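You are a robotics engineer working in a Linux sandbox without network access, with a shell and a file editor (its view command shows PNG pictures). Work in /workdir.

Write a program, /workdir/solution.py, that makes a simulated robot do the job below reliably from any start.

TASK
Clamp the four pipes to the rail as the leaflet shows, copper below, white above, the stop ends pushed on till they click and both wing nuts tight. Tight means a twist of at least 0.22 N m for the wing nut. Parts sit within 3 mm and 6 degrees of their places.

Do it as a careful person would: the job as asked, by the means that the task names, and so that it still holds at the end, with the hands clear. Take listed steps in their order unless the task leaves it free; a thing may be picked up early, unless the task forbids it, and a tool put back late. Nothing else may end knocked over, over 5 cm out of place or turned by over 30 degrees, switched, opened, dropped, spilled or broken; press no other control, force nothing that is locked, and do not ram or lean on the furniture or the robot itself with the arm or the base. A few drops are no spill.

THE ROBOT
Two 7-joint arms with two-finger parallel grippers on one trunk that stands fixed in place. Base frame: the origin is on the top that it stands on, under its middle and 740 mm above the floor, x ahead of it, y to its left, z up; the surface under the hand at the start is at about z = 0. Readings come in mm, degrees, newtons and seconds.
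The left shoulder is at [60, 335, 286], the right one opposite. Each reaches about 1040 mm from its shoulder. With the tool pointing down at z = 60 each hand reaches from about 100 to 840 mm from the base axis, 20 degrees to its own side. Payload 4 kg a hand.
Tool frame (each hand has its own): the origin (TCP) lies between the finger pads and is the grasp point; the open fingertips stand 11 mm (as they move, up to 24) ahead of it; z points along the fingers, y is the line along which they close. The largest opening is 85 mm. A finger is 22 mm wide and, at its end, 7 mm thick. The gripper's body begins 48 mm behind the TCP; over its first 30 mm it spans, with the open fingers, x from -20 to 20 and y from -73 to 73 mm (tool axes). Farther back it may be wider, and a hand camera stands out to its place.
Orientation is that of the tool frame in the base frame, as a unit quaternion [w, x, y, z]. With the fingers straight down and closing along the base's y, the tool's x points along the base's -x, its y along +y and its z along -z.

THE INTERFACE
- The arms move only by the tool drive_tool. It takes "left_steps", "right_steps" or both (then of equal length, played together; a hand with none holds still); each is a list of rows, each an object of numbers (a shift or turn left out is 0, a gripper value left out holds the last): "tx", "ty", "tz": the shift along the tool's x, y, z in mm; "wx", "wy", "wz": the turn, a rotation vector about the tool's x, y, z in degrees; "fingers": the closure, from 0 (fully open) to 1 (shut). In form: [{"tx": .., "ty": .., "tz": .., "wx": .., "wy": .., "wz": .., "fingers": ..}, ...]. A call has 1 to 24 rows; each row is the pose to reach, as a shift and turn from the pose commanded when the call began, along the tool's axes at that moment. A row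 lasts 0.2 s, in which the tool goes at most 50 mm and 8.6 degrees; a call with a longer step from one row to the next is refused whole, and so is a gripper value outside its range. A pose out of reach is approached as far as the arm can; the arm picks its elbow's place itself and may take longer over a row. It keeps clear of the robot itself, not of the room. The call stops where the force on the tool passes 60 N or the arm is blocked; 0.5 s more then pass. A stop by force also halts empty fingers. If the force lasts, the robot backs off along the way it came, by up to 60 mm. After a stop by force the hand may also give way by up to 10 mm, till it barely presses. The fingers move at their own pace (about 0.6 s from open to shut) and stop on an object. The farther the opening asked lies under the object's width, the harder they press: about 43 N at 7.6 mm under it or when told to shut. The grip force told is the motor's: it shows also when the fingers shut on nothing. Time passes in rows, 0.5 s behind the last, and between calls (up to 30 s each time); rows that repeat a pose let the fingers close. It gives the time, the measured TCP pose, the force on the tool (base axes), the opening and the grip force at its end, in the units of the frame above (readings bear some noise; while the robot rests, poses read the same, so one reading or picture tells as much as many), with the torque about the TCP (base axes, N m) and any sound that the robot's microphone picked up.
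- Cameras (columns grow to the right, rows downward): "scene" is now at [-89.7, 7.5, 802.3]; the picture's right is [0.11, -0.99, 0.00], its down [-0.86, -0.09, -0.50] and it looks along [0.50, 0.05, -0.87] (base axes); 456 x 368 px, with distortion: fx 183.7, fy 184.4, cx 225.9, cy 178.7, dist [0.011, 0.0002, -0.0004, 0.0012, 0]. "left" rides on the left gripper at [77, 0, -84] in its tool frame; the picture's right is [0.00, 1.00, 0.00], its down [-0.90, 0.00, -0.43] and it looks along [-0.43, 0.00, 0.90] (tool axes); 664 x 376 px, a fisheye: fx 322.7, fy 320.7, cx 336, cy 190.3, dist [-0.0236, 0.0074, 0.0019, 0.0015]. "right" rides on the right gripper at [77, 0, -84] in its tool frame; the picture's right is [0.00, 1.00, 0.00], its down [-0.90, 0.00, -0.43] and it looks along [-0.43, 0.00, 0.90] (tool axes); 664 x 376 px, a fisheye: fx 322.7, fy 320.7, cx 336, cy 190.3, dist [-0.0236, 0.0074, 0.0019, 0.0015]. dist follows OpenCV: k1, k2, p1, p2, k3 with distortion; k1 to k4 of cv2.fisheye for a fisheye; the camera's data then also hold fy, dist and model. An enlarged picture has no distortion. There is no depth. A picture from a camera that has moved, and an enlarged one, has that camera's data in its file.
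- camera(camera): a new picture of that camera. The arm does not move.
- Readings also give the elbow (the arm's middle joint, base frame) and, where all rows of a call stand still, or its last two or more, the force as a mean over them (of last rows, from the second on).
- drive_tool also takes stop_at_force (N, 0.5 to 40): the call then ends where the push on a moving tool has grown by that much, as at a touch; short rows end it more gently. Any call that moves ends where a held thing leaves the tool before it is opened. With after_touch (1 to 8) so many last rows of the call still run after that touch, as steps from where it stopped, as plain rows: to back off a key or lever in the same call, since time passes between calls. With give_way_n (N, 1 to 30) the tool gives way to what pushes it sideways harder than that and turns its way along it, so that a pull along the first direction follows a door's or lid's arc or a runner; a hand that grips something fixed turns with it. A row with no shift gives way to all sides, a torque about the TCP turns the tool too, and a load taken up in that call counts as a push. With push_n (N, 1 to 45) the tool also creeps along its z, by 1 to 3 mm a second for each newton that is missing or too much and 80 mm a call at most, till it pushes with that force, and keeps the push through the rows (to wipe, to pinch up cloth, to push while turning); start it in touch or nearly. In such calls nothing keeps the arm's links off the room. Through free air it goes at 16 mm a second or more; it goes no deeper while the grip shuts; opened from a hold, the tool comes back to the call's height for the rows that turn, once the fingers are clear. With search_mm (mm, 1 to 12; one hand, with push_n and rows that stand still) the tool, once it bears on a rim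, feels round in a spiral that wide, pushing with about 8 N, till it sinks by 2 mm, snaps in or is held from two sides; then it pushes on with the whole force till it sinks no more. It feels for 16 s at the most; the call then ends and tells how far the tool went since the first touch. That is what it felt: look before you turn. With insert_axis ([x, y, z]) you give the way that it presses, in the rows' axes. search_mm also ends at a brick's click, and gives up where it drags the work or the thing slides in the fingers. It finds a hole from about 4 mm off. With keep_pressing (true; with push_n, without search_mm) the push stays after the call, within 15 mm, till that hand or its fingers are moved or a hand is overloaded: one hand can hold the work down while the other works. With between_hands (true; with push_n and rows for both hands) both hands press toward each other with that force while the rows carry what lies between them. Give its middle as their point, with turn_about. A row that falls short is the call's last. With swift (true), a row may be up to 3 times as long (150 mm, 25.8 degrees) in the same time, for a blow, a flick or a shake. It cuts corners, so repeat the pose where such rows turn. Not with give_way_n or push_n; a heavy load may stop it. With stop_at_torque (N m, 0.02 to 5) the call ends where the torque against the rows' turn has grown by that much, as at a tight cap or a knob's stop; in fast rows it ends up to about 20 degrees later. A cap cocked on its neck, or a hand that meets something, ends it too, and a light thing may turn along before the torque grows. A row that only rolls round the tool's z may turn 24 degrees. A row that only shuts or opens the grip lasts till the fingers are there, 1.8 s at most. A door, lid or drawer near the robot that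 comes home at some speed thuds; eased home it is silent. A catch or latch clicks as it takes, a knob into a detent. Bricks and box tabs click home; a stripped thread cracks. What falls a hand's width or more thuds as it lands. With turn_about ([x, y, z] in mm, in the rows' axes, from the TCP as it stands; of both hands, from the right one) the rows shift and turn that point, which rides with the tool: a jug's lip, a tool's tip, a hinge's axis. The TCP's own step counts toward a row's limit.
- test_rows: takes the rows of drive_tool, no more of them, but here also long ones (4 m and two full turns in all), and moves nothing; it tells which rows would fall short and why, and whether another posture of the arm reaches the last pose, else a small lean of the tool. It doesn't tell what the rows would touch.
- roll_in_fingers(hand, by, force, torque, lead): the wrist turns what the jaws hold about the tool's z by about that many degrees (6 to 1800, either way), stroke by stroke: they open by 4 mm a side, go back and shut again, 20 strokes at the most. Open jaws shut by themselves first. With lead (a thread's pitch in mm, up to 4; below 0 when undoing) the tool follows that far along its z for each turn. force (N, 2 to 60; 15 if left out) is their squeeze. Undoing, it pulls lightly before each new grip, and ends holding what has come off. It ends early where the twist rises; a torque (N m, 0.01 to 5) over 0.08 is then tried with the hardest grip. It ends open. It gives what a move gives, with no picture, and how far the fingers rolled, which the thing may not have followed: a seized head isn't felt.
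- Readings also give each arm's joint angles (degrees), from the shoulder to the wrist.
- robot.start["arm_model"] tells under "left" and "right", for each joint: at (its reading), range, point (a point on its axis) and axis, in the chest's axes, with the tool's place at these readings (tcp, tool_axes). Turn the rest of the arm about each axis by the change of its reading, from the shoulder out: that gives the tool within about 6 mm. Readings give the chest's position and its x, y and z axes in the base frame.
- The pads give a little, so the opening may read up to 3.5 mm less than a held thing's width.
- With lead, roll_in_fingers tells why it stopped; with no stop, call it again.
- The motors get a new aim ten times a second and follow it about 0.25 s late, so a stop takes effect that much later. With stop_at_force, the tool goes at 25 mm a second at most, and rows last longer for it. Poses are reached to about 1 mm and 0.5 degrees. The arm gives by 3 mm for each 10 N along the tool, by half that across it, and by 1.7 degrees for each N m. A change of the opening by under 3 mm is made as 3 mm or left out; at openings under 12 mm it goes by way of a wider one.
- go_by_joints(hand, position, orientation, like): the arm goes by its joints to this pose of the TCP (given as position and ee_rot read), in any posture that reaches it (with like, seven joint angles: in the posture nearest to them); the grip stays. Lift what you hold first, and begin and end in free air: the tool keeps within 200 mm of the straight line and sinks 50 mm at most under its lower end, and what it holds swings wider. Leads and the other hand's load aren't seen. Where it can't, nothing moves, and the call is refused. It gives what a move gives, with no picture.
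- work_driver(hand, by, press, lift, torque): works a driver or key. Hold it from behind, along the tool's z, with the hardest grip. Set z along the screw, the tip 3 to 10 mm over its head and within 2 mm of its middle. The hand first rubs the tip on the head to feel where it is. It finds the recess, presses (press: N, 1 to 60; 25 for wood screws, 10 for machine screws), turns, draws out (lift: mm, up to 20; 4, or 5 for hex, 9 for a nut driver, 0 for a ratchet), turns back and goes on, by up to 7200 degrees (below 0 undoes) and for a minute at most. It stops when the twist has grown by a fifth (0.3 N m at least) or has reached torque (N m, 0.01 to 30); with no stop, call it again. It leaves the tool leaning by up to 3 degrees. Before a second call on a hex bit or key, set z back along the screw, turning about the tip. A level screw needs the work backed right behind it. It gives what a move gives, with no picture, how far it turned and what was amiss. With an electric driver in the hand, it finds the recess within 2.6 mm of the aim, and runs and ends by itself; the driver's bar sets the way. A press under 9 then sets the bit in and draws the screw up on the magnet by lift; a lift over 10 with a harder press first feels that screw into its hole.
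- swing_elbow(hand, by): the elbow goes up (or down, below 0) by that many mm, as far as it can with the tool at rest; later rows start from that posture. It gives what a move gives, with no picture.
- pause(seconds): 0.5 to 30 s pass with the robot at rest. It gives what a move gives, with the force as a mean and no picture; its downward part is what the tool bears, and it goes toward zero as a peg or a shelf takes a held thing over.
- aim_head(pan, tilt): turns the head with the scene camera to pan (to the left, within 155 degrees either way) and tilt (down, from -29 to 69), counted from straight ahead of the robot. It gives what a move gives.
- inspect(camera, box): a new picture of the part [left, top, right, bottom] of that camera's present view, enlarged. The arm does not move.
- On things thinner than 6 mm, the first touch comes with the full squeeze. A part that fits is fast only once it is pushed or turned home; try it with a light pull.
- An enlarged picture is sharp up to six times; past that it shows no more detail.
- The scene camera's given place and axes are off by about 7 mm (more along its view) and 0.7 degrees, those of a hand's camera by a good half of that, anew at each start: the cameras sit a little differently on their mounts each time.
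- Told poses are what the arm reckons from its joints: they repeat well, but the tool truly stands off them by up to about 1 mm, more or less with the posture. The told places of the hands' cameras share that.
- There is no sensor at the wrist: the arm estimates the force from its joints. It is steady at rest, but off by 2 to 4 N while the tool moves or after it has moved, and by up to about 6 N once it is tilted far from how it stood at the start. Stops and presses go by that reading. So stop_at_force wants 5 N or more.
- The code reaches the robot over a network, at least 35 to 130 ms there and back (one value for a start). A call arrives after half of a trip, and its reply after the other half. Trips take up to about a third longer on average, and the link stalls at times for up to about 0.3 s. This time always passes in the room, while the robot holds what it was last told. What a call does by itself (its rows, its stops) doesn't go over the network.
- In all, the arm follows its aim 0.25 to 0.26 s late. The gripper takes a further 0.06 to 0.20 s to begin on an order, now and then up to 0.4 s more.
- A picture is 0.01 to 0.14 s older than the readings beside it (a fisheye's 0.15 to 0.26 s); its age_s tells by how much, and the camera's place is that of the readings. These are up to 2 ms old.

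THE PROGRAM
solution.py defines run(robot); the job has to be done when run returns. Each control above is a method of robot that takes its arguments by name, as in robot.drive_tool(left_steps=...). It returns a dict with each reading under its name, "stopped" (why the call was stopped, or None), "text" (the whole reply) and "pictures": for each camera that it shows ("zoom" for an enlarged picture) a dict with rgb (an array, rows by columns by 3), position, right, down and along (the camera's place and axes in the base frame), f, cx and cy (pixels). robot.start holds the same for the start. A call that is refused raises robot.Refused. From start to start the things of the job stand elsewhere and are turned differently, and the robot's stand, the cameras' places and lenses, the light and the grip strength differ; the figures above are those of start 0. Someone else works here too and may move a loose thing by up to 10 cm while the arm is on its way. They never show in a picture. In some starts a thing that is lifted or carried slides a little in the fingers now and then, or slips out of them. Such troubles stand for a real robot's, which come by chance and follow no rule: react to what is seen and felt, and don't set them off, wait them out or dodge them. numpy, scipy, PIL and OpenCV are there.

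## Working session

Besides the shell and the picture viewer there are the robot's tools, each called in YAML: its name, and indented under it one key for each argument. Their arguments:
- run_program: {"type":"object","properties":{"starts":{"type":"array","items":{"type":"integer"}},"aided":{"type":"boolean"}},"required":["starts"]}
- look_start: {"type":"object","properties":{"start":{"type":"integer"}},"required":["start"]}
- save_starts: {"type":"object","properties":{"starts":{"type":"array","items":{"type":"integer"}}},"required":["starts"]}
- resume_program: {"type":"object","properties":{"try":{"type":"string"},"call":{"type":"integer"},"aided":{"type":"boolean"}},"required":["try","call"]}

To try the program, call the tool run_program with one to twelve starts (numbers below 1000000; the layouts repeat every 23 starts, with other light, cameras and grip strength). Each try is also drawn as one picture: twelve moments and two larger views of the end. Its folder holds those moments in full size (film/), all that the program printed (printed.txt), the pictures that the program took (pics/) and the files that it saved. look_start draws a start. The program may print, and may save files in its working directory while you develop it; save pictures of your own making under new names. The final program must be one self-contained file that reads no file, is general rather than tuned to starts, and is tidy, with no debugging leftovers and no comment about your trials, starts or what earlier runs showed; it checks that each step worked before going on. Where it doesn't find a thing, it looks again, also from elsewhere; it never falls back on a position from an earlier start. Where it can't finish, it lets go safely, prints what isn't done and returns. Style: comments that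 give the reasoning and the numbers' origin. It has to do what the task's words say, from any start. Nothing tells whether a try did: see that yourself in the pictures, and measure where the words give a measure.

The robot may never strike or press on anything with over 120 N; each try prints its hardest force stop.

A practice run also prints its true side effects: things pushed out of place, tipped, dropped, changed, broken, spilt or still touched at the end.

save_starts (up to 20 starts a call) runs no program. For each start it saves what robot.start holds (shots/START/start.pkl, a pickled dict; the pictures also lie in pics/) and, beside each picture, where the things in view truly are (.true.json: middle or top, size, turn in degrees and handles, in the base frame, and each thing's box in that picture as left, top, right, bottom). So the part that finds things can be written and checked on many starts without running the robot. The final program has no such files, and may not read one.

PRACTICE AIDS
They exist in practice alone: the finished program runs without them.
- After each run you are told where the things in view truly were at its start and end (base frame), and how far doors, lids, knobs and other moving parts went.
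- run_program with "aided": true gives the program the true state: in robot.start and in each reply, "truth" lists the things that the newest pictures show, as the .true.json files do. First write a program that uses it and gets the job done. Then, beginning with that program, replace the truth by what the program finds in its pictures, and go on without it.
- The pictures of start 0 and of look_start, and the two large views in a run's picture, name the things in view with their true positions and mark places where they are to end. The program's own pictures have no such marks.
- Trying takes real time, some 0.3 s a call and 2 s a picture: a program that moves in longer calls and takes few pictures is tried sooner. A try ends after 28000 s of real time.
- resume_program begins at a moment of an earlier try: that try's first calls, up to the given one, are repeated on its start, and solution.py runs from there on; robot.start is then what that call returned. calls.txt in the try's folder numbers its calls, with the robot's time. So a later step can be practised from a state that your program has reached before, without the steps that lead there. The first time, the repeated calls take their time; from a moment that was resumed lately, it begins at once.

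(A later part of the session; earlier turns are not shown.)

```bash
cd /workdir && cat rs.py x_res.py x_log.py; sed -n 1,200p src/e_arms.py
```

```text
# rs.py run step : build a solution that resumes from the saved state; prints the call number
import sys,pickle,base64,zlib,subprocess
raw=open(f'/workdir/runs/{sys.argv[1]}/state_{int(sys.argv[2]):02d}.pkl','rb').read()
s=open('/workdir/x_log.py').read().replace('STATE=None','STATE='+repr(base64.b64encode(zlib.compress(raw)).decode()))
open('/workdir/x_res.py','w').write(s); subprocess.run(['/workdir/build.sh','x_res.py']); print('call',pickle.loads(raw)['call'])
import pickle, time, traceback
np.set_printoptions(precision=2,suppress=True,linewidth=200)
LIMIT=2600; VERBOSE=True; JOB=[None]; NCALL=[0]; T0=time.time()
def log(*a,fit=None):
    j=JOB[0]
    print(f"[{NCALL[0]} {j.arms[0].readings['time_s']:.0f}s]",*[round(float(x),2) if isinstance(x,(float,np.floating)) else x for x in a],flush=True)
    if fit is not None:
        im=fit.picture.rgb[:,:,::-1].copy(); w=getattr(fit,'weights',np.zeros(len(fit.points)))
        if len(w)!=len(fit.points): w=np.zeros(len(fit.points))
        for p,q in zip(fit.pixels(fit.change) if len(w) else [],w): cv2.circle(im,(int(p[0]*16),int(p[1]*16)),16,(255,255,0) if q>.5 else (0,0,255),-1,cv2.LINE_AA,4)
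        keepfit(fit); cv2.imwrite(f"fit_{NCALL[0]:04d}.jpg",im)
_oi=Fit.__init__
def _ni(self,*a): self.args=a; _oi(self,*a)
Fit.__init__=_ni
def mname(m):
    for k in [RAIL,*NEEDED]:
        if k.model is m: return k.name
    for o in range(90):
        if finger_model(o) is m: return o
def keepfit(f):
    p,m,g,ab,sl,*r=f.args
    pickle.dump(dict(png=cv2.imencode('.png',p.rgb)[1],pic={k:v for k,v in vars(p).items() if k not in ('rgb','blurs')},model=mname(m),rest=(g,ab,sl),
       screens=[(mname(b[0]),b[1]) for b in (r[0] if r else []) if mname(b[0]) is not None],trials=r[1] if len(r)>1 else None),open(f'fit_{NCALL[0]:04d}.pkl','wb'))
class Counted:
    def __init__(s,r): s.r=r; s.start=r.start; s.Refused=r.Refused
    def __getattr__(s,n):
        def f(**k):
            NCALL[0]+=1
            out=getattr(s.r,n)(**k)
            if out.get('time_s',0)>s.start['time_s']+LIMIT: raise Hopeless('TEST TIME LIMIT')
            if n!='test_rows' and (out.get('heard') or out.get('stopped') and 'stop_at' not in str(k.keys())): print('   !!',NCALL[0],n,out.get('heard'),out.get('stopped'))
            if n=='test_rows' and 'every row' not in out['text']: print('   ??',NCALL[0],out['text'][:170]) if 'debug' not in globals() else 0
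            if n=='drive_tool' and VERBOSE and ('short' in out['text'] or 'reach' in out['text']): print('   ~~',NCALL[0],out['text'][:300].replace('\n',' '),out['left_joint angles'],out['right_joint angles'],out['right_elbow'],out['left_elbow'])
            return out
        return f
KINDS={k.name:k for k in NEEDED}
def save(job,i):
    T=job.table; pk=lambda ps:[(p.kind.name,p.pose,p.trust,p.guesses) for p in ps]
    pickle.dump(dict(i=i,call=NCALL[0],bare=np.packbits(T.bare),top=np.packbits(T.top),rail=T.rail,leaflet=[(b.model.solids[0].low,b.model.solids[0].high,b.pose) for b in T.leaflet],
      stands=[(b.model is RACK,b.pose) for b in T.stands],loose=pk(T.loose),fitted=pk(T.fitted),arms=[(a.correction,a.rail,a.mount,a.aim,None,{k:v for k,v in a.lens.items() if k!='rgb'}) for a in job.arms]),open(f'state_{i:02d}.pkl','wb'))
    print('SAVED',i,'call',NCALL[0],'cpu',round(time.process_time()),'wall',round(time.time()-T0))
def restore(robot,d):
    st=robot.start; st.setdefault('pictures',{})
    for side,a in zip(('left','right'),d['arms']): st['pictures'][side]=dict(a[5],rgb=np.zeros((376,664,3),np.uint8))
    job=Job(robot); T=job.table; sh=T.bare.shape; up=lambda ps:[Part(KINDS[n],p,t,g) for n,p,t,g in ps]
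    T.bare=np.unpackbits(d['bare'])[:T.bare.size].reshape(sh)>0; T.top=np.unpackbits(d['top'])[:T.bare.size].reshape(sh); T.rail=d['rail']
    T.leaflet=[Body(Model([block(l[0],h[0],l[1],h[1],l[2],h[2])]),p) for l,h,p in d['leaflet']]; T.stands=[Body(RACK if r else BATTEN,p) for r,p in d['stands']]
    T.loose,T.fitted=up(d['loose']),up(d['fitted'])
    for a,x in zip(job.arms,d['arms']): a.correction,a.rail,a.mount,a.aim=x[:4]
    NCALL[0]=d['call']
    return job
STATE='eJztnQmYFMXd/2cZYDSoi1cSxaQxiko0imdMslKjqCgoGpQYL2CFheUmsIgg0I0oaFyvuJoYD6JG/lFRMdF4IdMoGo0aRA2a4NGeGEUYE49R153/TJ9V1VXV1d1V9b5P3v49D8xOd3V/6/P7VtX03Ub3a5bmnJjfsU97w4SOodu2dx/TPHlyx4lndmvvfk7zjJaO9m9OnTVl+pz9R42ZNqNl/ymzJrdNaJ4xo3lOR/s2o2a0jJk2dWbbjFlj2jqu7mjvYZfsaC9MHesUubpjaO6ijkEN53Qs6Rjesc/QhiHjL22oTWkttPcY2zZnekt9qW6zDuy45GKnQL69YV7HsGHDhlRrYf83NNfWcc4lR9WXEx0N1WqX8JXSAlSrliqtgkowXSFYo0KwWutQBwYUghVUglUVgmkKwfIqwXSFYI0KwepdTBmYphAsrxJMVwjWqBDMbh2qwEBdzFSjVVAJVlXomKYQLK8SDCgEK6gEqyoE0xSC5VWC6QrBGhWC2QOwKjCndXQq0cqrBNMVOtaoEMxtHWrAgEKwgkqwqkIwTSFYg0owoBCsoBKsqhBMUwiWVwmmKwRrVAjmdTElYEAhWEElmK4QrFEhmN86VIABhWAFlWBVhWCNCsEaVIIBhWAFlWBVhWCaQrC8SjBdIVijQrCgiykAAwrB8irBdIVgjQrBoNYhHwwoBCuoBKsqBNMgMdlaUBerlmWLBV1MvmNQF5PvWFUhGNw6ZDsGtw7pTRFqHdIdg1uHbMca4CTKdgzAYpK1CrCWJVkM1pLtmKYQLK8SDCgEQ1qH7KaIaEnuY5pCMKR1yHZMV9gUGxEwuY4hA7Bsx5AuJtkxtItJdqyqEExTCIZ2MclX5iBdrFqRqvXfmkSsO8tNImqY3CSiQ4fcJKLjr9wkosOU3AEYa4hyk4hpJUriNpzldEwsiVbB4iuHNcREg30DZ1/BGmKyJAKLqxjeEBMlsZHvyiG8ISZKYp6z/eJaiS5u4lwKb4iJkgiqBk8xTUQSG/naVEgrSRJrrhtcVcKDZyk8+LabQ40+URIBl88NIa0kSWzkq2JIK0kSOe/MAiGtJLssOtfvUaghJkqixrVYuCEmSWK9iZmRpUIjYqIk1ptYdH8ON8RE2246Vz7CWkmSqHGB6UKSaI8JkaXCjT5JEhu46khoiEm23XSeOhIaYpIk1g2LHKgIDTFJEvlu5CBoJUhiA9dyhMaRZNvNXi5qoNJIYPG1dB6w8M9loiRqPGCkhpggiW6VDXYpklaCJDrLRXQXopYVWwvwVFIXk8RGHjBNTBJd39n9mTQiJkkiz4LERp9gswNwLEgaEZMk0cuPySpE1rLiann5YYIBMUn082MwCmlkMNYixNDdBVn9hdwQ4yfRrzOjlsQRMUES/fUw+rOd6L8ISKK/JKNMPdGWHtKKvdnhr8KilwF1Q8NdOvZmh8axpF2GMAYbMbUC4y1qGRvJDIPFTqK/JL1d5Z0Vh8BiJxH4i5rM+nQRBmH6EuQIeiodDDjuhMDiJhHqqQatjOasOAQWO4nBotSBqtFdcQjMjKkFrYBWpOBih0aruJsdWnT+895cgIvF1CpwLOq5EwIz42nBv/EWpYzuzcXB4iYRMozWsByJTgJYTC3IMFpONH+uhmlZ8bRgwyj9ueDPxbeq4iYx2ux8MBcHi6kFG06pZ4CNO2bF00I2XgxiET0AA6hWzM0OpKpkMBCsGXeMXDlaoEsTi/joZsgxKx6YDi9LHKj8thoGi5lExDBifw7WHwYzYmlxXF3jo4fB4v1iogsTwQAdLOYvJmIYsT8jmwoYmBFLC60oyW1oIAuBxUsitiVBAINQQmDxkshxmQFaFRSMUDdGoIaRHIBKhMDiDfYA1SI4AJfAweIlEd93ZJeo4GBmHC18MzMMhpTIYWCxkogP3uGsIGOLxTV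g00LHxCxmbeocjczirEBSUiX1Z6Q2+IRYSYzeygQIhxF2kD/wJIbA/Jx9XedYkEtxQXroiImBFQgw6vnWyugisX4xI/dBgsaxuvZvY70urKqxInzoDl/an1GuAX1Rr0vi+zBww0L9GcpX7V8VA4uVRC0ERq1MHaiEg+FpYEXk+XgAzfDWzkgDK8KGYQNVAF5xgFCwWIO9XsUDBYPADR9MhyfyR/iYJOp3Hp7hgUEVSJdEdKBqQGbYH0g23CTySYMIMChflVyhy1kfuoEFlWL7Rzjqb9Dq4h3pg2vgjDQaMSmhCGshAxU6THjnjIMadqE1Zv/OEI5Yw7Nhw2rZ7RUCM9FSTC1Csy/TZpvdc27lg/ZZQVNtMbUITRGeDaDpXXnL/moggxeSnYghkj1QITkudxVcFuyu+IDTYItpuBbcdLGalL0V+mAOSVCArRW2DALDUxwePNBURw2Rod9nOOvYrDCYheKbEWKhhg8tgEN7jvkV7ETxIzflcC1oAVyrrLuJ89NmoMWitEJt0fBnAXyWXbaMnwPS/PlWlBi+xgBMw+a4YAZyYAeubeRWCP2AZLj7hRyzk0DKCSeY30/Cp90sHKyMriDyB5QOFtJyBg/oWJ/dp+I8QQEHs7wZekjM1N0C3jImWlkzLphfO7wSNa/yLrm3TAXlj95bwtfp1U4Labnnj4ITBV1YuUgtHMxru8TNBFfBW8ZCy1l0FQrYU85kZPQFLnIjClZvlehhnogIAbhZhCetduvd4ObKA6uvXYfBo0KvotEZnly2tzgq/vkx36UyYlj0NipluAfQlE7vhF9DFf6sYqevODb0cS1s689eZcHdN9JgQGf1oVrGAjPqUxEfK7U1vk0EK8MJSHCpqJ13tDMYjdUK0bH6nCCikwiqWIRTW85Vu0AABD9fC66UFakVavY2mI7K96hv4JDAylBBjn1pdLXh0adq72EuqgZ7swbEvRQqZkRqhVqHFZ5o2muvBOeFiVexRHexUOvoCme20/HVAyqTLzvi6GIavoxJuqGpEQKrUsDMSC3SdikO2+lM8cAsMhjHMT8dX8YITzPtKZ0uUCcFLFortFgl3O06nVSbLpBJBrMitcL7YyQTvc2bRhedBMbRxXAI0pUV1TwC1EkGMyK1CJdshLcRK56GA2QRwTiOtOj4Mhah1iUErIsIxtHFQlXsIl9AWoUGDTPh1enh1mECipY/aFSIYBxdLLTmTo2m5TdB8oWf0Vrky0XJUQkGj1AVuY4Ix9DywLqIR0o4upgWQ6uz4g8eie6iiZNEaBDJnRSax9HFOFVKmqOiu2CEfTWKQDF2Est5CKxCXM4kaw0M/qRcLxqutQ6BGaTkU7pYoxX8rUeIuPPNRhQs4qAdDAPpRhAtcj7Kzso9sDyhj1lkMajVUK7I9qPsrLTLdcgFayBcYkrpYhoEpkeI+a8CgMFyuhFeziBqFSAno5JY1lywAgRW1ghg5C7WAFUiKoldDU4DsbymCKr2kQ8DhEqSk6hDYOFkoGFp9sGiTu8HzO4mb3rHI+AwiVqNEFhUErtyVaP+aXhN0QbTCWDkLpaHmk1UEqtWwT6q7e3imS4QAYycRJg4VL8Q2AAniQUIrL7m0IIWUUuDwKKS6B158C7M9cDKzMPHQRSgWkSOiV3ee768V3wA91PDSxK1GqpQG9WjwbQqtCFqubUzQ1abRDEAgYWqh4drlYmBVUJLkrtzI4Qc/cPiEARgLhBhJ4qWRK8aka2+RqDbGn5T9DZMcTCiljuGchpWdVbqb2HXT2l+FRwaC4JsmObUl8+wWn+2P8ouUN2pTlBPGbYo2TDHJMP+m2NzyvXUPflsO1VADrA4QfkRg+ZFG+buGyFOmXq1HBoJyFrAXYjPMC9Mr44Ndl5Dy5IN85oUn2FeQGD1xlnGewz1B7MeVv3vyCGRBFaX7cIrSjEMOHM5GwcOZuS2qSNZfFduQXcPcjQOP9yNgbLTvrpy2I+SRdSCLsSOo1WFXnOn2evmuF7Za0FduXg7YhUHxHJyjx1Ep23haEFV4mjVNnsdPicfJma3wUxitZO3bTyuO3WzP8oOEQ5mErUGxKKxV+9Uyt9Nt1ODgZEN05bG1XL3jSr+wcuCu3IdLkOKeHuwdrh3bxkeWIPzgfRnomGxWroTFRTM2TdCLwOiGKbH1vJ3IZzjD+6+kcFx4ZYWWyvYhXC+6Ya7dgDXR5BhKFinVnE3kiKvfktgWLDTZ38sqS6sf5SRcUqUYd4hYLdFflyt2F+RagszzBuhnK5Wv1Sx/q0S/djoBIb5Ny06m1alaoXzYUNJDPNvWrQ1P699hopYogzzwdzB0b7EFA32PTexAgEjHSUmGxZjoyYI1LFq9flQFolanMe+8FV5TRE43w0NK2ASxRJp4bvpnXiVyT0MJBJ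zwbx+7V7oEYRAw3zH6sc8NlYJGxGGOMO8H8s6mH2BGH4SwSKC6Ym0vDGptnNrjxu4Y5SNjkRaEJgz4mNg4obEqn8gsQbWZXveyfNQ4CRDoi3i7VNt63QcA21lIg3zO7LhNuYK2n3SGPZmaIo7QlW83PA8vZzPsPBg7g25Rs47XAXg2UZywzrDuba84w9Obiqh23cSG2aEen1Xzico2F85bojVuLTKhEOTje4c7/gibEcawwgnhD2wnH/YTofmErU4e5hJdazstXphm/UV0slvDyFfDe0LpxoSCT+spnc2Ped+QKtKNSRa4Up1+ke1gLN2eFVGCsM6CT92Lliu6F2oiNQtuWE1twE+yXXMHOjdjwGVSGVYhbDF4DTFimZpoRLpfsOI9+/o9Y8lXe6BU3hVRC3e3zDC2OEe0/64fp1dPbbAs9IY1kW8Q6M+rUvvCs9Jt1nvnXGAV1ymbs+m20r0BorqFfA06tJGGsOqFeB8mtA0Olgqw6rVN1xN5HLHgrv4x3jNiFoar5YbXejBE28fAuClSBF7K9FAO60r8jheKpVhXljoyOfWFQcjGxZXCx2vaoY7VykswUuRAqtQZHTlcMecK7d1vBQhYu+HGRhY3rkkvYCXIkTs/TArdBxPq/+B7WGSd2bjamF3lnrtq4yCkU95gJha2JaMB9aFVZqoFb+HkcGwfSOTpJWghxHBLI4nmcTeD+vMEcGwLSCyYVpMrSrWotzTELXcArxUesPMMFj9q4WuiWjY9nG1rDBYPX2d2I0TJK3YI0cFX8qV5rgJP/bI4Qx2KAKohs6mEw2Lq+UMdiiYe7RegyYSDQNxtSy8ipaTHHTPWaBh2Fa1/Yk0e5GGoWC2yMfIoTCBhqFgzvmjqgWVEmkYXMdXvF4KrUukYchya0uhUkINQ5L/VbiYSMOiEiLUsIhKCjUsYkGxhmFgW7BiQg3DwL7ASok1DK0lvlkv1jB0SfzCVcGGoWAGVkysYRhY+O6uxIa9o3t/+YYxwdIYFmy1Uy5K5tms5zQseFgttIcFF8DPYaYwDDqm4RuGgpkoWBrDTL9SgWFIPbGDHqkM8wtWyMtiF8mmMSzYXaY9EsLkuPSMTws6+BsYhoBhx//SGBbs+kCGoRc7IK0j1ZDoP8q4QlnYQFKUakj0D6YgxzAQEqTaaQwLDv5ChqHbikjrSGNYsGMMG4ZuBGvQt1SG+WNHhbI0CpbuN8w/+EuzoIyApTKsSjIMbYroo6JSGOYHYhjax6B1Cd7oCC0O/4yJ3ugIeQBfTpnOMC8Qw9C8lII/ZRhGq6sMw2hHgKQYRgOTYRgtMVIMo1RWjGH4WsgrEGNYaC3kYmIM43PBJGmRizICXws5iXIMIx+pltPDKEeqSVrxLy7Ck6hxlRKTRPI4Jeb0Cm5FDMOSHa2PdoGoleT0CkdlTZJWotMr0ZUVc3oFPzUp0zDOHoanmpEDRuBrIVcWTzUjB4zg62Hks8B6TC2+HkY+C6zF1FLaw0yuyuKlGDlghErD+HqYGMP+F/Ywk6QlaUj8r+1heKoZOWAEvhZyZfFUM3LACJU9DLdCqmF4Et3KfsUuxcgBI3ArvMoCZilGDhhBM2wjsxSSA+6g9bBOZEWSexh6jZZB0hL2G2YhpSySljDDOtFTO8Qk6jG1qD1sIasUmgM4OlliuBVeZcsaqxSSAySuIE10A7fCk+iKvkGBaJg1GD6khQZuhV9Z5EI3fsMqOX0hTYz6G1bRGKXQHMDRlctT96jpGx3IEgZJi2iYQalEPUxaZS0dKmWRtIiG2eujaFENQ86X8htm14qSRWoPQ1oifw8z6Oml9zDkWmduwzrxtYShSZVFrls1SVoEw7wEkLNINQx5WB+vYX6ytdCsqvCNDm8WGcyIrCypFJoDQjlAWosVXVlCKVoOTCYY1TBmKVoOgjqRwMRu1ge/vkQwA1tBuLKkUpT1QTUngeEbAuHK1sPKkSJcL1ZFqqGtqTiGhQ9cmuxKY2BxDAuXhVbGA6YTxQyiGMCLdbJmhsFI7DTDwglnzgyBxTGMcPNcRIZQsDiGhZMAr4sDjFSdyKfTeIGMDaT1oGCAqGWRwUIVg+sUog6BEUvQDAt1MbhORDsQMHLjoBhGfrA7M0XMxZ0wcsTwV0faAYXPjpNroxO1LMK6oNWRuaFVLdFIYOTzMxTDcszZ0KqCm5pgsFg9zGtKkZ0duqmJQg6FQV4b8cIQvCZV5GqUMrEAHBYFzK2ZyaqJU1d/vVCBWEMi/Cgyek3sAiSweIY1MGc3wsuTwPQqKQyKGGAlEaq3ib35xwmtSgqLolVg5jhYVwWCCC2NJJDxEO9wYqCAWgeU0WBdBMOMRvqT0DUmt8/i3c6BGaJX8bAa6IZ5d2yS5watA77LJ3BMq+JRfzokpeL+Gsh1gZI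E3zfozyf0sFrtqYaxuxggJtEvTDDMygGqYewuFlQcuVUKzwoU9YszyUnKRXQxaACGk+iDaWEwIwcsmha7iwFo/VDGwtxQuTzVMHYXC1bWhQ6QTpD38nejarl5oIAHK0FeK+DN1quhMKhKUV1M89dRgSnKodmhWcTQvXozauKwgBAYwTDm2xpI14iGalLF7kYso1XhfV0O8bpNP4IsoW/TcGd7y0LJZL5oALDgyZsCPpi7rAWDmQytQrAyQsCrD9/b1uixAE4wZqoDFqSLuWCeusHrGJQauM45ZG1V/HE3SD3LSFdjaLFfsIygVJFvOd+wTqQa9FGKe18Me5+RPbfRX4K2PBbMx+chb8QLPRQx73/R8FnkCI+hcMWQKgAczP0bvaGaNXjAawiBQTPRUQl5wSF6QzUjieFxzSDOtNDddjj/6Gt8LAZYSAsCQ9+Ip2Fgfuo4Hl3kBLyGEBiApyIdBK4m8sQulmGEVwsFM6Fmir1ZqwzVBO1iJkNMZ4Ahr41GUwDXBLkvh5XE8K42VBqpAZIC+GnandFPCXWCtCPgzwTIypEUwDVBzlEZNKUc6ehJLV99Q9D4e9fKMQ9N2UHYdDBzmlM79JcQv10q1pGO3XBTfIZCZ8gwbJzCfkHhhYnhvFVGC5cv59xUOGv3HpOMgtDOB5INy3fhifLC1JxFnHp4rxhAk0h6LJRTjhi6af9PWCDvbD24T423q9OJlwwZttT+n3YsMfQgBy+6dGjQs7w3YGooAJ4R5yFG1GOJzv/kMDwttxngL2bDH6hS7dK85UihWUELCIX/mj53Qyr0JjQLX9B7tSkZzE4i7ToSf9/L3ZDCn7TWhWffeSYVbUjcxv6fouWftHZH+dBz+N7GF7Dns9/5ptHEPACnAZFfJweHc+KZYpgTkRf0uwMU+XVyUDjXkVAMc0OP0Ko47BVqm3Wj031qBysiL+h32SPv1bBf4sQ2LPoNQN4DVCKufXIeysc0LPLWkk7vUT4R6XYeJss2LPJSLdNxjPx6SCjsJLINi7wrotMpU45Ktz2WRLxVUeMAaww95jQcZQ7DIruY+0IGMyLdTqtnGxZ9DZoDVokq6Y5mpNjK+yOyi1Ucx6Jah/0IZcoj8da6f0RfyGfYFeqMKOk82YJoWIPPCzjBCE+ODwfZMN2rQ/TVkAb/3Um0E17eTi7XCji1aJcIeNO1yDXEACMaVpMwnT+ib0uLAUY2LPe5l0Sdp7YanxZtSJznWxcVZZ6+YQdtSOzmWxcZXLbaQTYsCBC5hjK3YxTD/OC44Jgr1fWI+A3jqTK3Y5FvBtai18HtWJRhHHd+coNFGcZzJXWO8ybbSMM4fLc4b3yNNIwjPaH3adEiyjCetfCCRRrG0cV4wSIN4/zR5QGLfve2xrcSjmLRhvHUmBPMjATTo1fC6Vj0m5x5hlaTC4zjZekcWvgb0ChhiALj6B2WKDCe1zxGa3GC6ZGFOAzjBNOiSxmiwMQYxgMWeazDKSQGzBBkGJ9jGk+FogNwiJmCDONJIv4SHlLwGMa1qYSc2yAHl2GAQ6uLo5DBoZXojVEEbYsHTEugtSQ8icewRG9WMsOTuAxLAobeyueEkQ6solNmdBFcttKBhV9X5wX+8rAqp2EMMIM2YuCPI63yGkYHs6hghIHUSAeGn8WBahGun5UOrEL9IQi9M4/XMCoYYwMAf2cet2G0NXbRxzDe91Lyg+XoW1HhRax0YCZ9UzR0Ao7XMBoY44Ab/r4LfsNoYDn6T3d4ADY4tShtwKJ7WQlVz+IFA8QVsnYt2Zd4iQXD3oYSwzBK9TvpYKHTs9yGMe5+oYGtxidYKcHqJgCyFv5QbX7DaNXP0fszvo3DbxgFzHtrB2kWPsFICdZFBwu1DistmEUHw98lyW8YZezDX7sCzwLhorxBXqVJb/Z464ihRQcDxDmh1mHF0NKIazTov8/YAnEMI+eK0eyxSzti9DAaWI7+uFOsDkZqMCtH/X1eGy6ZDqyeGkqzx95qEMcwCphJb/YgVKuUYIyfsY3oVyM9mEEFw14/aKUHY/yMvREqmBYsR2326POf4hlGBmOcVdSRb0Z6MMbWG/riECse2HakNZr0h6Ag3+IZRu63jNH+DUQ5phbRGToY2joMAWCMZq/DXywRYAa12SOtI65hRDDOk+mxDSOulFIHPAwRYBbc9yxCAb9YejCkPxPe3+tGbMOIYCbU7Mv0XenYWqQ1wefDOukbV4YQMAO9xQuQtSxeie4sMPgghMU8VMEVeb9WJDBoMn07n98wyhuMgvRASaRk0eDV0kwGGNzsy5T6xDAMuuGVsBozcMlJgEYoxN/DBvp/EcDgZm/SKsRvWEPwpx5ejxGYhN4/CAe3FhQEsAraEnPE9mEmESPWGbtjkwAWfYkAHxh07a/lFNJ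CZRIMiUSwLmRMrAfzZqV0YNBdZ+4qAaGMGLDOoAIuWHgzJP5vGAUMOmBeoVQomWERmzOWXUYLTTdEgcFhlwkn0ZIBFno5qxPJDIsCs9eqkasgGsweJJh3pgoEI28NWHLAagxhrYSGRYJ1iuth0WAWYZgyJIF1EUpYssDWJD6BGR+s+jWBVRaYH4/7fxnSwLwILkywpIMFtx4nNiz+W+FSGMYNFly8ZUgHC54BZEkHC+5KTm4YL1hwZj+FYbxgpg9mSAGDh41gi9+SAgZf7hMkMYVhLDD7ZsEgibqnKgPM1JAkArcGUsAsNIkCDMPBAMQCJdEQYRgOFjykHrnU0/Iqlcow/PbwQADevaz4G6eGOLDOnOGl0YST6G+cWgLBDJ8AeQur6ZVLZRgGFpzKdLYRS1gS0xmGgtV3LPMeYsG/jrULmioOLJhiPwiis4Al0RIIZvpTOu3RIvBJE2BY6MEjXqNzktjo8eZFGIaAOfUGrmz9u587XYBh2Ouo6+E9TaPRf4RGJbAxXTgqcL2Bk7eG+rq9OjSIMMyt8RVQvfNuOwHVitsoTLcCaQ1zqm4FjcNZb9luJW6j8JNopNSy1+K89sQ9TJR3EfwkVr0kWim1nNU1uOu0A1TdG4ShJOoiDHPAnN9905mSr3qnCoIkakIMs8HKyJMWgPN3AUpiXohh7kNBAJSjgptQ4CXR8tpQWi17NUYezpHufpnn8niX7KY2zAZzDjXAU9wVV93k5cUYlqt6T3ExoSlOxhp0JIlGaq1G7zBzGZrirrmKtEQrtVau6t7Z5F9Z1uC1P3ezt8ttMOkNq2PYPyOBH8BrE/6vc4Mgw3Lez4jhTXAl/NOm3hO8DPo6eKPRffaY5U/RPR6U0KKtIUbYa9Ggsyfer6hH6LZ6AYbZA23NEuiyQ1fLu9+pLM6wnHtOMZiguWLuhcbeuRdDgFajc+GU6U/AD+25jyexBGjlnMf7QavSUS03iSIMyzXaG9nQqrCD58GztgSE7dVAeAIa7vOhDBFajWYOOZuKn4Fw75m0RGjlRmPf8dbhJFGIYeHAWoflPddLRmC77+6DcgwpWvjpDsPb6pERAO9iBXmGhbuYPMPCXUyTZli4i+XlGYaf5HO3ueQEpmXVSWUZhiXRebyrIUeLeJGWJUeL461E4oL4bExJWsQLwgxJYqQkWpK0aBe3yghSEmUZRkri17K0KBf5SQlSEk1ZYoQkyurNtOvupISoS+q4gpBEU5aWFtaS1ZtJSZTWm0mt3pAlRjDMkqWl0jDCTQSZYXFDpWGUa6ylBOkOE0OSFqlxWAq1pBlG0JJmGEFLmmEkLUuhlqJ9PpmGUW/VVKZlKdSSY1i81zemC8q9TYZCLUuhlhTDaI9mUKglZbOe+mwcCVq0q8RkGEbjkmEY9cFUhgQxQNEyJWjR3zYiIShaUnacNYqYDC1a6zBliFHApBhGAZNzpIMCJkWLAmZKESODyTk0RQaTdGiKDCZHi/pUFBlBBJN0LJEIJutYIhFMkhYRzJQkRgKTdfCXBCbt4C8JTJaW0qP1BDBpR+sJYNIMI4FJ0yKAmdLEwmDSDCOAyTOMACZPKwxmyhMLgckzLAwm0bAwmEStEJgpUQwHk2hYCEymYSEwmVo4mClTDAOTaRgOJtUwHEyqFgZmShVDwaQahoHJNQwDk6uFgplyxRAwuYahYJINQw/1SdZCjqWbksVgMMmGIWCyDUPAZGuhb1SXHBCYbMNgMOmGwWDStSAwU7pYACbdMAhMvmEQmHytvELDAjD5hgVgCgwLwBRo5RUahj3cUG7kFRrmg6nQyis0zANTYZgHpsQwD0yJVl6hYS6YEsOCe7hVBFBnmAtmqhED6gzzH6ihJIA6w/wHaigJoM4wG0yVYcjjE2RHXqFhdTBVhtXBlBlmP15IVeQVGlYDU2ZYriDvsvBw6NIuCw9HXt6NF+GAH2kgO/IKDUMeaSA7GqKLZJFFFllkkUUWWWSRRRZZZJFFFllkkUUWWWSRRRZZZJFFFllkkUUWWWSRRRZZZJFFFllkITyu6ef+0dHWcU57vm3a9I7Wnq1bD81d1NHaa0nH8I59hjYMGX9pQ/37jpccVf9LdOQlPn+aoCXvqesELVVgAl8hxqelCEzQC1ljaKkBc582YSkRqyoEqyoEqyoEqyoEqyoEqyoE0xWC6QrBAi35YIGWfDBISzoYqKoDg7Vkg8FassEQLclgiJZkMK2qDgzVkguGaUkFw7SkguFaMsFwLZlgobccSAQLv1HBUqglD4zwpghLoZbSN1NZCrVkgRFfFGEp1JJ00zhZS86N3JSXbUjRorw5RwoYRUsKGE1LBhhNSwYYVUsCGPVtNhLA6Friweha4sEYWsLBGFrCwVhawsEYWsLBWFqiwVhaosGYWoLBmFq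CwXSFYGwtsWARWkLBIrSEgkVpiQQDEVoiwSK1BIJFagkEi9YSBxatJQ6MQ0sYmBatJQyMR0sUGI+WKDAuLUFgXFqCwGivwpQBxqclBoxTSwgYp5YQMF4tEWC8WiLAaG/4lAHGrSUAjF8rPRi/VnqwGFqpwagHHSSAxdFKCxZHKy1YLK2UYLG0UoLF00oHxjroIBosplYqsJhaqcDiaqUBi6uVCiyuVhqwuFppwGJrpQCLrZUCLL5WcjBdIVgCrcRgCbQSgyXRSgqWRCspWCItK5kWSKKV8FRtIq2EYMm0koEl00oGllArEZiWTCsRWFKtJGBJtZKAce8wCwCLsQOWGiz2hlQaMF0hmJZYK/6LCJIbFv/lAMkNSwCmKwTTFIKlMCw2WArD4oPpCsE0hWBpDIsLlsaw2GC6QjBNIVgqw2K+gSOVYXFfY5JKKyYYUAiWeAMnAVi8I3spwdJpxQMDCsFSGhYLLKVh8cBSasUCAwrB0hoWByytYbGOr6TVinN8BSgES21YDLDUhsUBS60VAwwoBEtvGD9YesNigKXX4gcD6bW4wQQYxg0mwDB+MAFa3GBAgJbFqSXCMN4DRyIM4wYTocULBkSIcYKJMIwXTIhhvGBCtDjBgBAxPjAhhnGCiTGME0yMFh+YLkaMC0wTo8V1fCXdUZUgTA6tdEdVguAC0wWJ8YBpgrR4wEQZxgMmyjAuMF2UGAeYJkqLA0yYYRxgwgzjAdOFiUWDacK0osHEGRZ9fEWcYRwHjnRxYpFgmjitSDCBhkWCCTQsGkwXKBYFpgnUigITaVgUmEjDIsF0kWIRYJpIrQgwoYZFgAk1LOr4ii5UTKFhEWBiDWODiTUsAkwXK6bQMDaYYMOYO7WCDWNvvulitZgDlSZWi9k6BBvGPDIg2jDmNrAuWMxQaBiri4k2jNXFRBvG7GK6YC1WF9MEa7G6mGjDWF1MuGGsLqaLFjMUGsboYsINY3Qx4YaxupguWovRxTTRWowuJtwwRhcTbxiji+nCxQyFhtG7mHjD6F1MvGGMLqYL16J3MU24Fr2LiTeM3sUkGEbvYrp4MUOhYdQuJsEwaheTYBi9i+nitahdTBOvRe1iEgyjdjEZhlG7mC5BzFBoGK2LyTCM1sVkGEbtYroELVoX0yRo0bqYDMNoXUyKYbQupssQMxQaRuliUgyjdDEphtG6mC5Di9LFNBlalC4mxTBKF5NjGKWL6VLEDIWGkbuYHMPIXUyOYZQupkvRIncxTYoWuYvJMYzcxSQZRu5icrTISQRytIgtUcxFq6EgdmdBF63ikRkmIIhDhyTDyOOvHC3yjxiQo2VlhqWPzLD0kRkmIDLDBERmmIDIDEsfmWECIjNMQGSGCYjMsPTxX2sY8eiDJMOIRx8kGUY++iBJy8wMSx+ZYekjM0xAZIYJiMwwAZEZlj4ywwREZpiAyAwTEJlh6SMzTEBkhgmIzDABkRmWPjLDBERmmIDIDBMQmWHpIzNMQKg0jHiOSpZhhkLDLIWGEU8qZobFi8wwAZEZlj4ywwREZpiAyAwTEJlh6SMzTED83zJMl6NFNEyTo0U0TNIdmETDJN2BmRkmIDLDBER2Na6AIBqWXT4dLzLD0sf/vGGaHC2iYZJ+V4iGSfpdIRumyxHLDEsf/7cMkzRMkZ/iIkeLbBiQI0Y0TNLvSmaYgMgMSx9kwzQ5YkTD/gueyUQ2TJei9T9vmKRWTzRM6ZPI5AwdSh/nRjRM0vhLNkxOd6Y8nVGKFuURl5oUMbJhcroY2TClj9OU0sWUPpOUbJicLkYxTEoXoz1iWIYW7TnNmgwximFSuhjFMKXPhJbRxZQ+WJtimJQuRjNMRhejPidfghb1ZQOaBDGaYTK6GM0wpS82kNDFlL4dgmaYjC5GNUxCF6O/7EW8Fv2NOZp4MaphEroY1TClb+cR38WUvuKIapiELkY3THwXY7yxTLgW47VvmnAxumHiuxjdMKWvmBPexZS+p49umPguxjBMeBdjvXZTtBbr3aWaaDGGYcK7GMMwpe9JFd3FlL5slmGY8C7GMkx0F2O+O1qwFvMF3JpgMZZhorsYyzClL/sW3MWUvjGdZZjoLsY0THAXYxomuIsxDRPdxZiGCe5iTMMEdzG2YWK7GNswwV2MaZjgLsY2TGwXYxsmtouxDRPcxdiGie1ibMPEdrEIw4R2sQjDxHYxtmFiu1iEYUK7WIRhQrtYhGFiu1iEYUK7WIRhQrtYlGEiu1iUYUK7WIRhQrtYlGEiu1iUYSK7WJRhQrtYlGEiu1iUYSK7WKRhArtYpGEiu1iUYSK7WKRhArtYpGECu1ikYSK7WKRhArtYpGECu1i0YeK6WLRhAltHpGECW0e0YeLGjmjDxI0dHIaJa/bRholr9la0lrBBkcMwYc2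ewzBx/dmI1hLW7C0OME2QFo9hopo9j2HC+rOhEMxSCMZjmCgwLsNEgRkKwSyFYFyGCQLjM0wQmKEQzFIIxmeYGDBOw8SAGQrBLIVgnIYJAeM1TAiYoRDMUgjGa5gIMG7DRIAZCsEshWDchgkA4zdMAJihEMxSCMZvWHqwGIalBzMUglkKwWIYlhosjmGpwQyFYJZCsDiGpQWLZVhaMEMhmKUQLJZhKcHiGZYSzFAIZikEi2dYOrCYhqUDMxSCWQrBYhqWCiyuYanADIVglkKwuIalAYttWBowQyGYpRAstmEpwOIblgLMUAhmKQSLb1hysASGJQczFIJZCsESGJb4xF8SwxKf+DMUglkKwZIYlhQskWFJwQyFYJZCsESGJQRLZlhCMEMhmKUQLJlhycASGpYMzFAIZikES2hYIrCkhiUCMxSCWQrBkhqWBCyxYUnADIVglkKwxIYlAEtuWAIwQyGYpRAsuWHxwVIYFh/MUAhmKQRLYVhssDSGxQYzFIJZCsHSGBYXLJVhccEMhWCWQrBUhsUES2dYTDBDIZilECydYfHAUhoWD8xQCGYpBEtpWCywtIbFAjMUglkKwdIaFgcstWFxwAyFYJZCsNSGxQBLb1gMMEMhmJVaix8svWH8YAIM4wcz0mtxg1nptbjBBBjGDSbCMG4wQ4AWL5glQIsXTIRhvGBCDOMFM0RocYJZIrQ4wYQYxgkmxjBOMEOIFh+YJUSLD0yMYXxgggzjAzPEaHGBWWK0uMAEGcYFJsowLjBDkBYPmCVIiwdMlGE8YMIM4wEzhIlFa1nCtKIfoiDMMA4wcYZxgBnixBQaFg0m0LBIMIGGRYMZAsUUGhYJJtKwKDCRhkWCGSLFFBoWBSbUsAgwoYZFgRlCxRQaFgEm1jA2mFjDIsAMsWJMLVOsFhOsLFaLCdYpWIsJJliLCWYK1mKBiTaMBSbaMCaYaC0WmClaiwEm3DAGmHDDWGDCtRhgpnAtOph4w+hg4g1jgInXooOZ4rWoYBIMo4JJMIwOJkGLCmZK0KKByTCMBibDMCqYDC0amClDiwImxTAKmBTDaGBStChgphQtMpgcw8hgcgyjgMnRIoOZcrSIYJIMI4JJMowMJkmLCGZK0iKByTKMBCbLMCKYLC0SmClLiwAmzTACmDTDCGCCD4PBEQYzpGmFwSxpWmEwwcct4QiBSTQsDGbI0wqBWfK0QmASDQuByTQsBGZI1MLBLIlaOJhMw3AwqYbhYIZMLQzMkqmFgUk1DAOTaxgGZkjVQsEsqVoomFzDUDDJhqFghlwtBMySq4W8kEayYcgLaWQbhoAZkrVgMEuyFgwm2zAYTLphMJghWwsCs2RrQWDSDYPA5BsGgRnStQoKDQvA5BsWgCkwLAAz5GsVFBrmgykwzAdTYZgPZijQKig0zAOTdxgMChdM3mEwOFwwJVoumKlETFdnmAumxjAXTI1WQaFhDpgawxwwRYY5YIq0CgoNs8EUGWaDqTLMBlOlVVBoWB1MlWF1MGWG1cGUaRUUGlYDU2ZYDUydYTUwdVoFhYbldEudVl7FLoQXAxVqNRgKxbLIIossssgiiyyyyCKLLLLIIossssgiiyyyyCKLLLLIIossssgiiyyyyCKLLLLIIosssnDjmoP2df7oaOs4p737jOYJkztae7ZuPTR3UUdrryUdwzv2GdowtPvQ7os7Wnu3dxt3eMclFztT8+0NTR3Dhg0bUr+fwf5vaK62jksGGd2H33/AJQ+9V/phj+u3+82S90qe1m8OXffNJd+ZW3SnA6+cN3/t3KP2z804xSTXtAys0y5c+tuT1pbI84NyNkphckvzuMktbR1nE3jytS97XTLo284SWzmKo6e4ysPM+hoilirOLbpLFT1l8lJO7mrLGR8cceR5Mx9cXzJe3bDg5uEfgmf67nZS89mvAKcSRvHq/k8sO+WWt0qvbP7JoGP+YJU+eOm6a9q/etuZP+9884IJT1lg/Ebg6e13Q/uPNr/wrv+dJy9LOprbe85sa546dmYtM/tczKrvijtOO+47rRtLX5oPP5aDdK761pN/71izqOhOL3nlvPm3VHZc8I/dppt4DRrcemxlf/6oiM8n1XdxB7OKv391yXq9bWNpfeUGbcWaoIqPzf753X+ae0HRnV7yynnzvx488/ld/jgxVEVPOl4VL2FV8Z/7b7f5gws3g+suvnb8qQNf9Kvw5aovRo7Yd0LRnQ68ct7866cd3/eLw2dQqlAGTjYHiKji7s3jrv/P4s3grM/6XNl6YFDFXeY/MvrORyYV3enAK+fNP2H0BGvBiZNDVXDuItwSs4pMo2/80wPLNi/eWPrPoe+vfGxFYHTl17+49MhvXFR0p5e8ct78Hy9e9sgRr88waVUUaPQrreZXP7xkY+m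TDc90DL47qOLlH39jyIrCxUV3eskr581fpa9fd/ceM0NV9KQFZnHLnj/tfe2lG0sX/fPkM++/M6jitgu3nfJx0+KiO73klfPm79l06T433DxLUBZb2ntMnjZtZkt9ANqnfavZE6aO7zt1Vhv1d6de83+dd/olvzt2HShe9WG3DXvPKZ26+7j+j67dXLrq1bazR798QfGQVmv88U9sLnX85bRFo+68Hew+6cUlDceuK/39hV0/OGvzCeainffZ66orbwfb7bl/70s/3QJOeqz14BEDdTDjiJMbH7p1d66at3avDZ1jmic3z+i42vk1PCT4NWzdO/xbOKh7v039QcfiWokaKguv7++tCc+03gQG7HzY9mM671npfG4B85rePai66YKi990pN7LJLV/aMHl192Onn+wb4xnifN7T9EbrtCO58Rj167TX90Zp+Qk/f3/unz/0G8YLE2aOf/T5C4rudOCV8+Y/aN50wJSrhoQajqf72+vq0Td1/ZxyK5q88oWzdjp4r2U3N/3u6XVnNm24oOhNd8utdOY3PzRx+nHnn37sSX79vOXc8qVxdvTnql9tW2Of9t7jZ7S0TO07ZnLzlOl9W5snj2O26l9/uutvD35wQ+nOM84Zt/rlTaU5N/7rpY+eXLRqh0n9Bl/VfnzxTXf6iZ/Z5cDIs0ZeN+mP41f17Xpi0YmPjSvusF/n7FvWnj/w1xf/59YdL1ow8FrH/tKnny14sau6B19a57cag7rncj/haqgXL/r9W4te+gd4tu3JFd8f/JFv9ABt11efvn9w0Z0OvHLe/Hu363XPM/8YR6lRGXSzP/fkqzFrEB508pODTnsN9L32iK3GTt8EPikPa1o5cmnTgW79vOluudI/b2p54E/7X7kSrx/eEPKC6rfLST/dq/WODeDh/f/4Wu8Ny1c6n5vA8o6tC1M/GlL0vjvlrm9yy5d2PmDD2fveiufPb9BNTv7256qf3VB7jJl2bssMZuu8x90i+Zu75fL0XtOePuhb563ytlx0d8vlebfcz49+85Y+r09b5W25rBgz7PUT1pw/8K2Bfdb/de2ogc+6g9PX115zbrV6AF8u7dY5vGk2V+vcuP2QYc9N2AyuKB738N4bgw2Zkdfe8afpP5xQdKcDr5w3v9sL37XW9BezrZWkfn0O3vXe3ue0Uuu3vnLbGx8eQ6+f8/ub46pf3f3WB1i1/OVoZzPvCXdzcM+j3rj3+A8Xr/I2B7/+1Nkc7O1uDh6xpnHc7pfOXuVtDs758p/HfTn2koHGkh2nHz2leeDpru/fO//N6+P5Pm7V3FS+Vx69765Rt0yi5vWaOWM2/2P/8AasVxPZvl+69JXTP9qfXr/Ry3s/cWQ/ev1i+z6LVcvjFyw/uGmrD8DbK5Y1f/zpSrD1i4e/uNuRb5V+0HBbrydfXlh8/sbmYe8MeKv0nPHlHhXzjtJ2N39xQtcxH5Sumr/48OaTflq82ljUekdrqfSzm8+7o5+5BXS/vN3qfsq14MIPPv8R90aI7fum+3fl8n3KffNOHvSfzeCQsxbruxx1ZZPz+XzpnHeeOfjyNQuL3nen3N1NbvnSlS++8Jsvth1exGvgfK5osgRtNu1UOm7wa+9vLl3T8+rV86983vf9qcVnfj3trYVFdzrwynnzB1SG7/dJA16/QFfUZtMLt0xp3Pl+s3R966ZfffDQFnDfc8M3L9BvblrUe9fmxi8WFr3pbjlw71Yndr0zZUbTKw+9NWfWX0709dNuNrHb5R4jx6w+dPV7oP+yvutf1t8DvQ9ZvMvbQ9tWHXjTEQ+8/Nwk05t+pFOu1DWvz2PfAqNXvTXjjlsPmzC+aDy2ZsdX92xbNaJ465HbfD16leVuJS388tl+vLV02uWwy1sH8rTLM08+8ycPDl5fuuVMffhV1btWOp8fgW1a7rvzrjOmmt53p9y1K93yoO/5P1w2qfbLitfA+RTXLo+97KC1k678qNRy+93L3pr/it/uvnfO/T2u+XKK6U4HXjlvfuPE1084vX8rRV9cu7xyz9Mu3WvMv0of7ngN+GLu2+Dbzzx2wH/mXdO097WX5h+9fLLpTXfLgfu/N7f4Ze6GppHPdrW9++B4X19uu7xx25369LjtnyXjwh89OuzbH5V++tXfRn73578cuGnDtG3BYVOKa9zpfRvtcuDFlxc883LruQPnDVx79+7fmW9+59VuQ1btfdGqfqM3XX738YtWHey2y9m57X4Wr11uffajXO3yiWcWbZ377D3Q7RcLH/n0+GUrnc/3wKGzrOO+vW5K0fvulFvW5JYvnd3L3H3Llnmmpy1rN/NKdzzcGRsPnz75W6ChaUrRnQ68ct787x2jP33rH+ebRFmB7dLZyrbAHe7u7m2Hv/vV7Vfd1PTcT/bsOfyQKUV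vuluutLXd/q5auXbQYfd9t0dQP7ntcuqPj+v98S7vgnUrPvjsiu3eL42+p/zL3982d+DBK348YMwWo7jFnX6FU6607tb315765/6rTtipsH4OGFN88oIfP/TxfjMGvr/ixscfMGauesltl7MG3Hp8vHZ56sq5XO3yme/ev/NlH28p3fhUftZZLVNXOp93g9ffXPdm/+0WFr3vTrl7VrrlwV17H770J+eP9WvUza2B87mi6S1B7dL7HXze/R30lrzljS0PDuxZ2zLCfke9+SN/lvvF5LFB/bzw+s91gtrlnW67c9b7BujptLum+4Y8+MQd2ywsetPdcqVlTrtdedplffb81X5jfP2U7bKlvee4CW1tLWPtI3ut17Gq/OTcm8zZ/28eOHflSW831RrXGd8948wZXy0BV5aXrXzvohHm+IdvnLm8lqJxM/+18Ylz5oHcRQfsu2Ov2aXcNc239uz/Qem+sUMWTr3/XLBq/uqe6xsvBt1PX9/9pFr51+8fcsOXPYtcVR4M3Cf3nN1R71TM+g4tHDpn2OkTwNx9e3dbWqvv5D9og5qWXQCaTvz1JZ8PG1E8/ZC7tv6wpv/Qlx/ePrLPBHDk+Nf+sd+dE0u5MyYNOXz526W+377z4VOnTwRz+jy383l3XgC2u2L6lhtr5fu8efd1ezcmqW97rzHTpk9vmdF3+oTpLcwdeW8dodUaxaULX7oEO6GGl/uRSauT83lMgrpPnFzbtUpU5Qsnb3h7+gdRVaZUKU2V27ea2TZtet+WqWMT5frH/Q58Zdiy0ZiwklzPT5jrBYunfHbhhZFVplQpVa57nTO5ecwk5zAqM939/tx+x7GfG+D5nSa2LKh1y19fah511MgF4Lyvh235yZEjzD3eXFl4sNbNnj5quz+s+8wAl47Udlo6bY9SLn/vs7cdtxmU+9zW7egnvgm6/7L7nwePWgDWNh35sydr5Xf7272NL299coK6T7w8It3N4O7LTjjlPHDBAZXPXqxV+b7lO/39uoEtpcqgDa+eOnJEcdqHz056rj6SrVn428LZ54F5qx5/87BRU0o568aLDv7mbWCP3x/99nh9Cjj/+7tc+Pz2LaX716+dXR95rgDH3j39rZOSpPsbs1sntLWkGEiGr/7BG0d/nm4gMUYkqPrEpUkHkp6Xd/a54NN0A0myKiftj4tue+LbV09LOYSorfI1N38+7J3xKYeQRFVm/5pfc/htj+/UORasfejXB6+t9Z0t63oPWPXunFJrr+d2X3j8CHPyNw876LPa9Asf2Ldbnx1aSn+e9PkXu3zrzFKu9+Kluwx4Gqyf8Nrpe515ZunTDypDjnlzTun5d/v/sN6Xe7916A7PvXNa/Pq2tHdvnjFlprPhxKj4fqU9+71Qq9hzH048+NGdzwfD7/3dI2e8vH3po3GHHbqt2QX27v/A4h2/eX7pkduPWXxdrdydvf71Wb9dFpQ+HP+nPYbM2sHc1Kur9cAJnwxs3PVvt83cZQEw/rjL6L/Uyk3e4ex5V3R+EnEtibsl+j1WDd/88pNeNzcNADOeOujQM9/ZVBq8bspdixZtKK1ccu/V6/c/pbj2hJeuq2/7Xn/fNx66Z49PVn2nfedhjx9yNMgddd6wyf3Xld7tmlxeuuio0j73LP2ivtw2v2hZf8Y7m8DRT120w9qtR5hcNWTUr89WK6ZsfcBq0P2WEWtfvn8LmLL56JZR4Ejw2Kf7nHVFtzlFb7p16ZxVPQ9YXZo+8ht9rUcHlX5xxDdevtVYWJz9sV2+9PKZ9nTwyeiDTq3vHQ2szZ7+6Gwu64fNr29PTJ82c0LbhGlTGRco2TuuW59bfO7ZWiwfW7S/H3he0b7EqceMCeNbSafNvaV/MGi3D9867PslT/ovDz94Wc/yz0rOtV5jp81mSc9etXTXA17bBH71jH5caf6JoP2hSVt/8bsNztVVPZonT5s6nrG0V7r5oBEDvn/7KSV3bY50w7iOwcW2fQ+uR3u3MefVvs1y6lj7Nqf2bfzTdc7ftncbV//W1ssp2X3shJnEqwQczb4fbbtqwHXf/01p+V2vjDr3pAXgiSsOnP2D3UeBLxdMXNl29c/dmk+ZNrZlckd7YdyEma0tc1o6aizjW0bN7BgMHv/zMTf/1Vw0qy1iZ3XD/Uc9VGvAY85+85MlZ80p/eH65Q+Vdj0X5H/75A83TLwd7HFe/zH6uDng2E/Hzn2pVm7ivIvWXHbDWaXLD3tq6qzL3wM9f9G059DGc0tP7rX3d5bvczZ43Lh60Ou1crPen3bst1Y+zNcFWUPEdz/+5N/z3it9evwen26/Jri87t6H/3L9mr5zi+504JXz5vc7dcjD+mH0y+8+2X71YZd3rk5dv9f+uuOj6047Fhx68YoeN729qfTo+2P63bB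4Q2ny/Fc/nzbulOJvrM9Oqw8QxSf/eoFZOAL8aMA/KsXzjwG57n3mt179Crh+2MfgsxN+XNpm6tq2G2vLvTS0X+/aesCAHoN79z04/QBx9OD9vxj++HvAvOzVr/80/z2w8KrV/x7V0VT6wXGPmKcOOL/43L+PWfbH2nS3XOnZ83rscOWuPy09+th+d15pnGieMd35/u8F9nJAa5nwh67aANEy+f2VWzYGlwuy6hdvgLhqprPSk6c68K+czzlAdHzWc9RvThgBPOkDpt7asLLHDMA1QFx80Rkvrqzlfcfmx1/ct2VC6fgbjb0eW8w7QHilRxX+tstP/zkJuGuzB4iJX9Q2N/43jhBrztht+VYH7l0bIVpm7f//AVlWTRU='
< truncated lines 58-275 >
...6] - 5) / 30, leeway[..., None] / 30], -1)
        return 6 * (np.clip(1 - margins, 0, 1.5) ** 2).sum(-1)

    def rehearse(self, joints, paths):
        """The strain and the leeway along each of some equally long paths. The robot follows rows
        with the least motion of its joints, and so does this."""
        joints, strains, leeways = np.tile(joints, (len(paths), 1)), [], []
        for goals in np.swapaxes(paths, 0, 1):
            for _ in range(3):
                frames, slopes, points = self.reckon(joints)
                errors = np.c_[(goals - frames)[:, :3, 3] / 1000,
                               Rotation.from_matrix(goals[:, :3, :3] @ frames[:, :3, :3].swapaxes(1, 2)).as_rotvec()]
                damped = slopes @ slopes.swapaxes(1, 2) + 1e-4 * np.eye(6)
                steps = slopes.swapaxes(1, 2) @ np.linalg.solve(damped, errors[..., None])
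                joints = np.clip(joints + np.degrees(steps[..., 0]), *self.ranges.T)
            leeways.append(self.leeway(points[3] - self.shoulder, points[5] - self.shoulder))
            strains.append(self.strain(joints, leeways[-1]) + 20 * (np.linalg.norm(errors, axis=1) > 0.02))
        return np.transpose(strains), np.transpose(leeways)

    def elbow(self, tool):
        """The highest place of the elbow for a pose, and the wrist's place, both from the shoulder."""
        line = apply(tool, -self.WRIST * Z) - self.shoulder
        length = np.linalg.norm(line)
        along = min((self.UPPER_ARM ** 2 - self.FOREARM ** 2 + length ** 2) / (2 * length), self.UPPER_ARM)
        upward = unit(Z - line * line[2] / length ** 2)
        return along * unit(line) + np.sqrt(self.UPPER_ARM ** 2 - along ** 2) * upward, line

    def cost(self, tool):
        """What it costs to hold a pose with the elbow up. The joints' ranges are alike both ways,
        so the signs of the angles don't matter."""
        elbow, wrist = self.elbow(tool)
        forearm, hinge = unit(wrist - elbow), unit(np.cross(Z, wrist))
        bend = np.cross(forearm, tool[:3, 2])
        cosines = [1, 1, 1, unit(elbow) @ forearm, unit(bend) @ hinge, forearm @ tool[:3, 2], -unit(bend) @ tool[:3, 1]]
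        joints = np.degrees(np.arccos(np.clip(cosines, -1, 1)))
        # Right over the shoulder the arm has to swing round. On its way across, it has to pass before the mast.
        across = -wrist[1] / self.shoulder[1]
        margins = np.array([np.hypot(wrist[0], wrist[1]) - 60,
                            self.shoulder[0] + wrist[0] / across + 10 if across > 0.85 else 70])
        if margins.min() < 0 or not (10 < joints[3] < 146 and joints[4] < 135 and 8 < joints[5] < 122):
            return np.inf
        leeway = self.leeway(elbow, wrist)
        if leeway < 5:
            return np.inf
        return self.strain(joints, leeway) + 6 * (np.maximum(1 - margins / (180, 70), 0) ** 2).sum()


HOVER = 110.0       # this high over its place, even the lowest clamp clears the stud's tip


class Arm:
    """One arm with its hand and camera."""

    def __init__(self, robot, readings, side, hurdles):
        self.robot, self.readings, self.side = robot, readings, side
        self.sign = 1 if side == "left" else -1
        self.chain = Chain(robot.start, side, hurdles)
        self.aim = self.pose            # the pose last commanded, from which rows count
        self.lens = robot.start["pictures"][side]
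        self.mount = inverse(self.pose) @ Picture(self.lens).told
        self.correction = np.eye(4)     # of the camera's pose, from the calibration
        self.rail = None                # the rail's pose as this arm reckons it
        self.load = None                # the part in the hand, with its pose in the tool's frame
        self.width = 0                  # of what the fingers last closed on
        self.pitch = 0                  # of the hand when it took up its load

    def call(self, control, **arguments):
        reply = getattr(self.robot, control)(**arguments)
        self.readings.update(reply)
        return reply

    def read(self, name):
        return np.array(self.readings[f"{self.side}_{name}"], float)

    @property
    def pose(self):
        return pose(self.read("position"), Rotation.from_quat(np.roll(self.read("ee_rot"), -1)).as_matrix())

    @property
    def opening(self):
        return round(float(self.read("width")))

    @property
```

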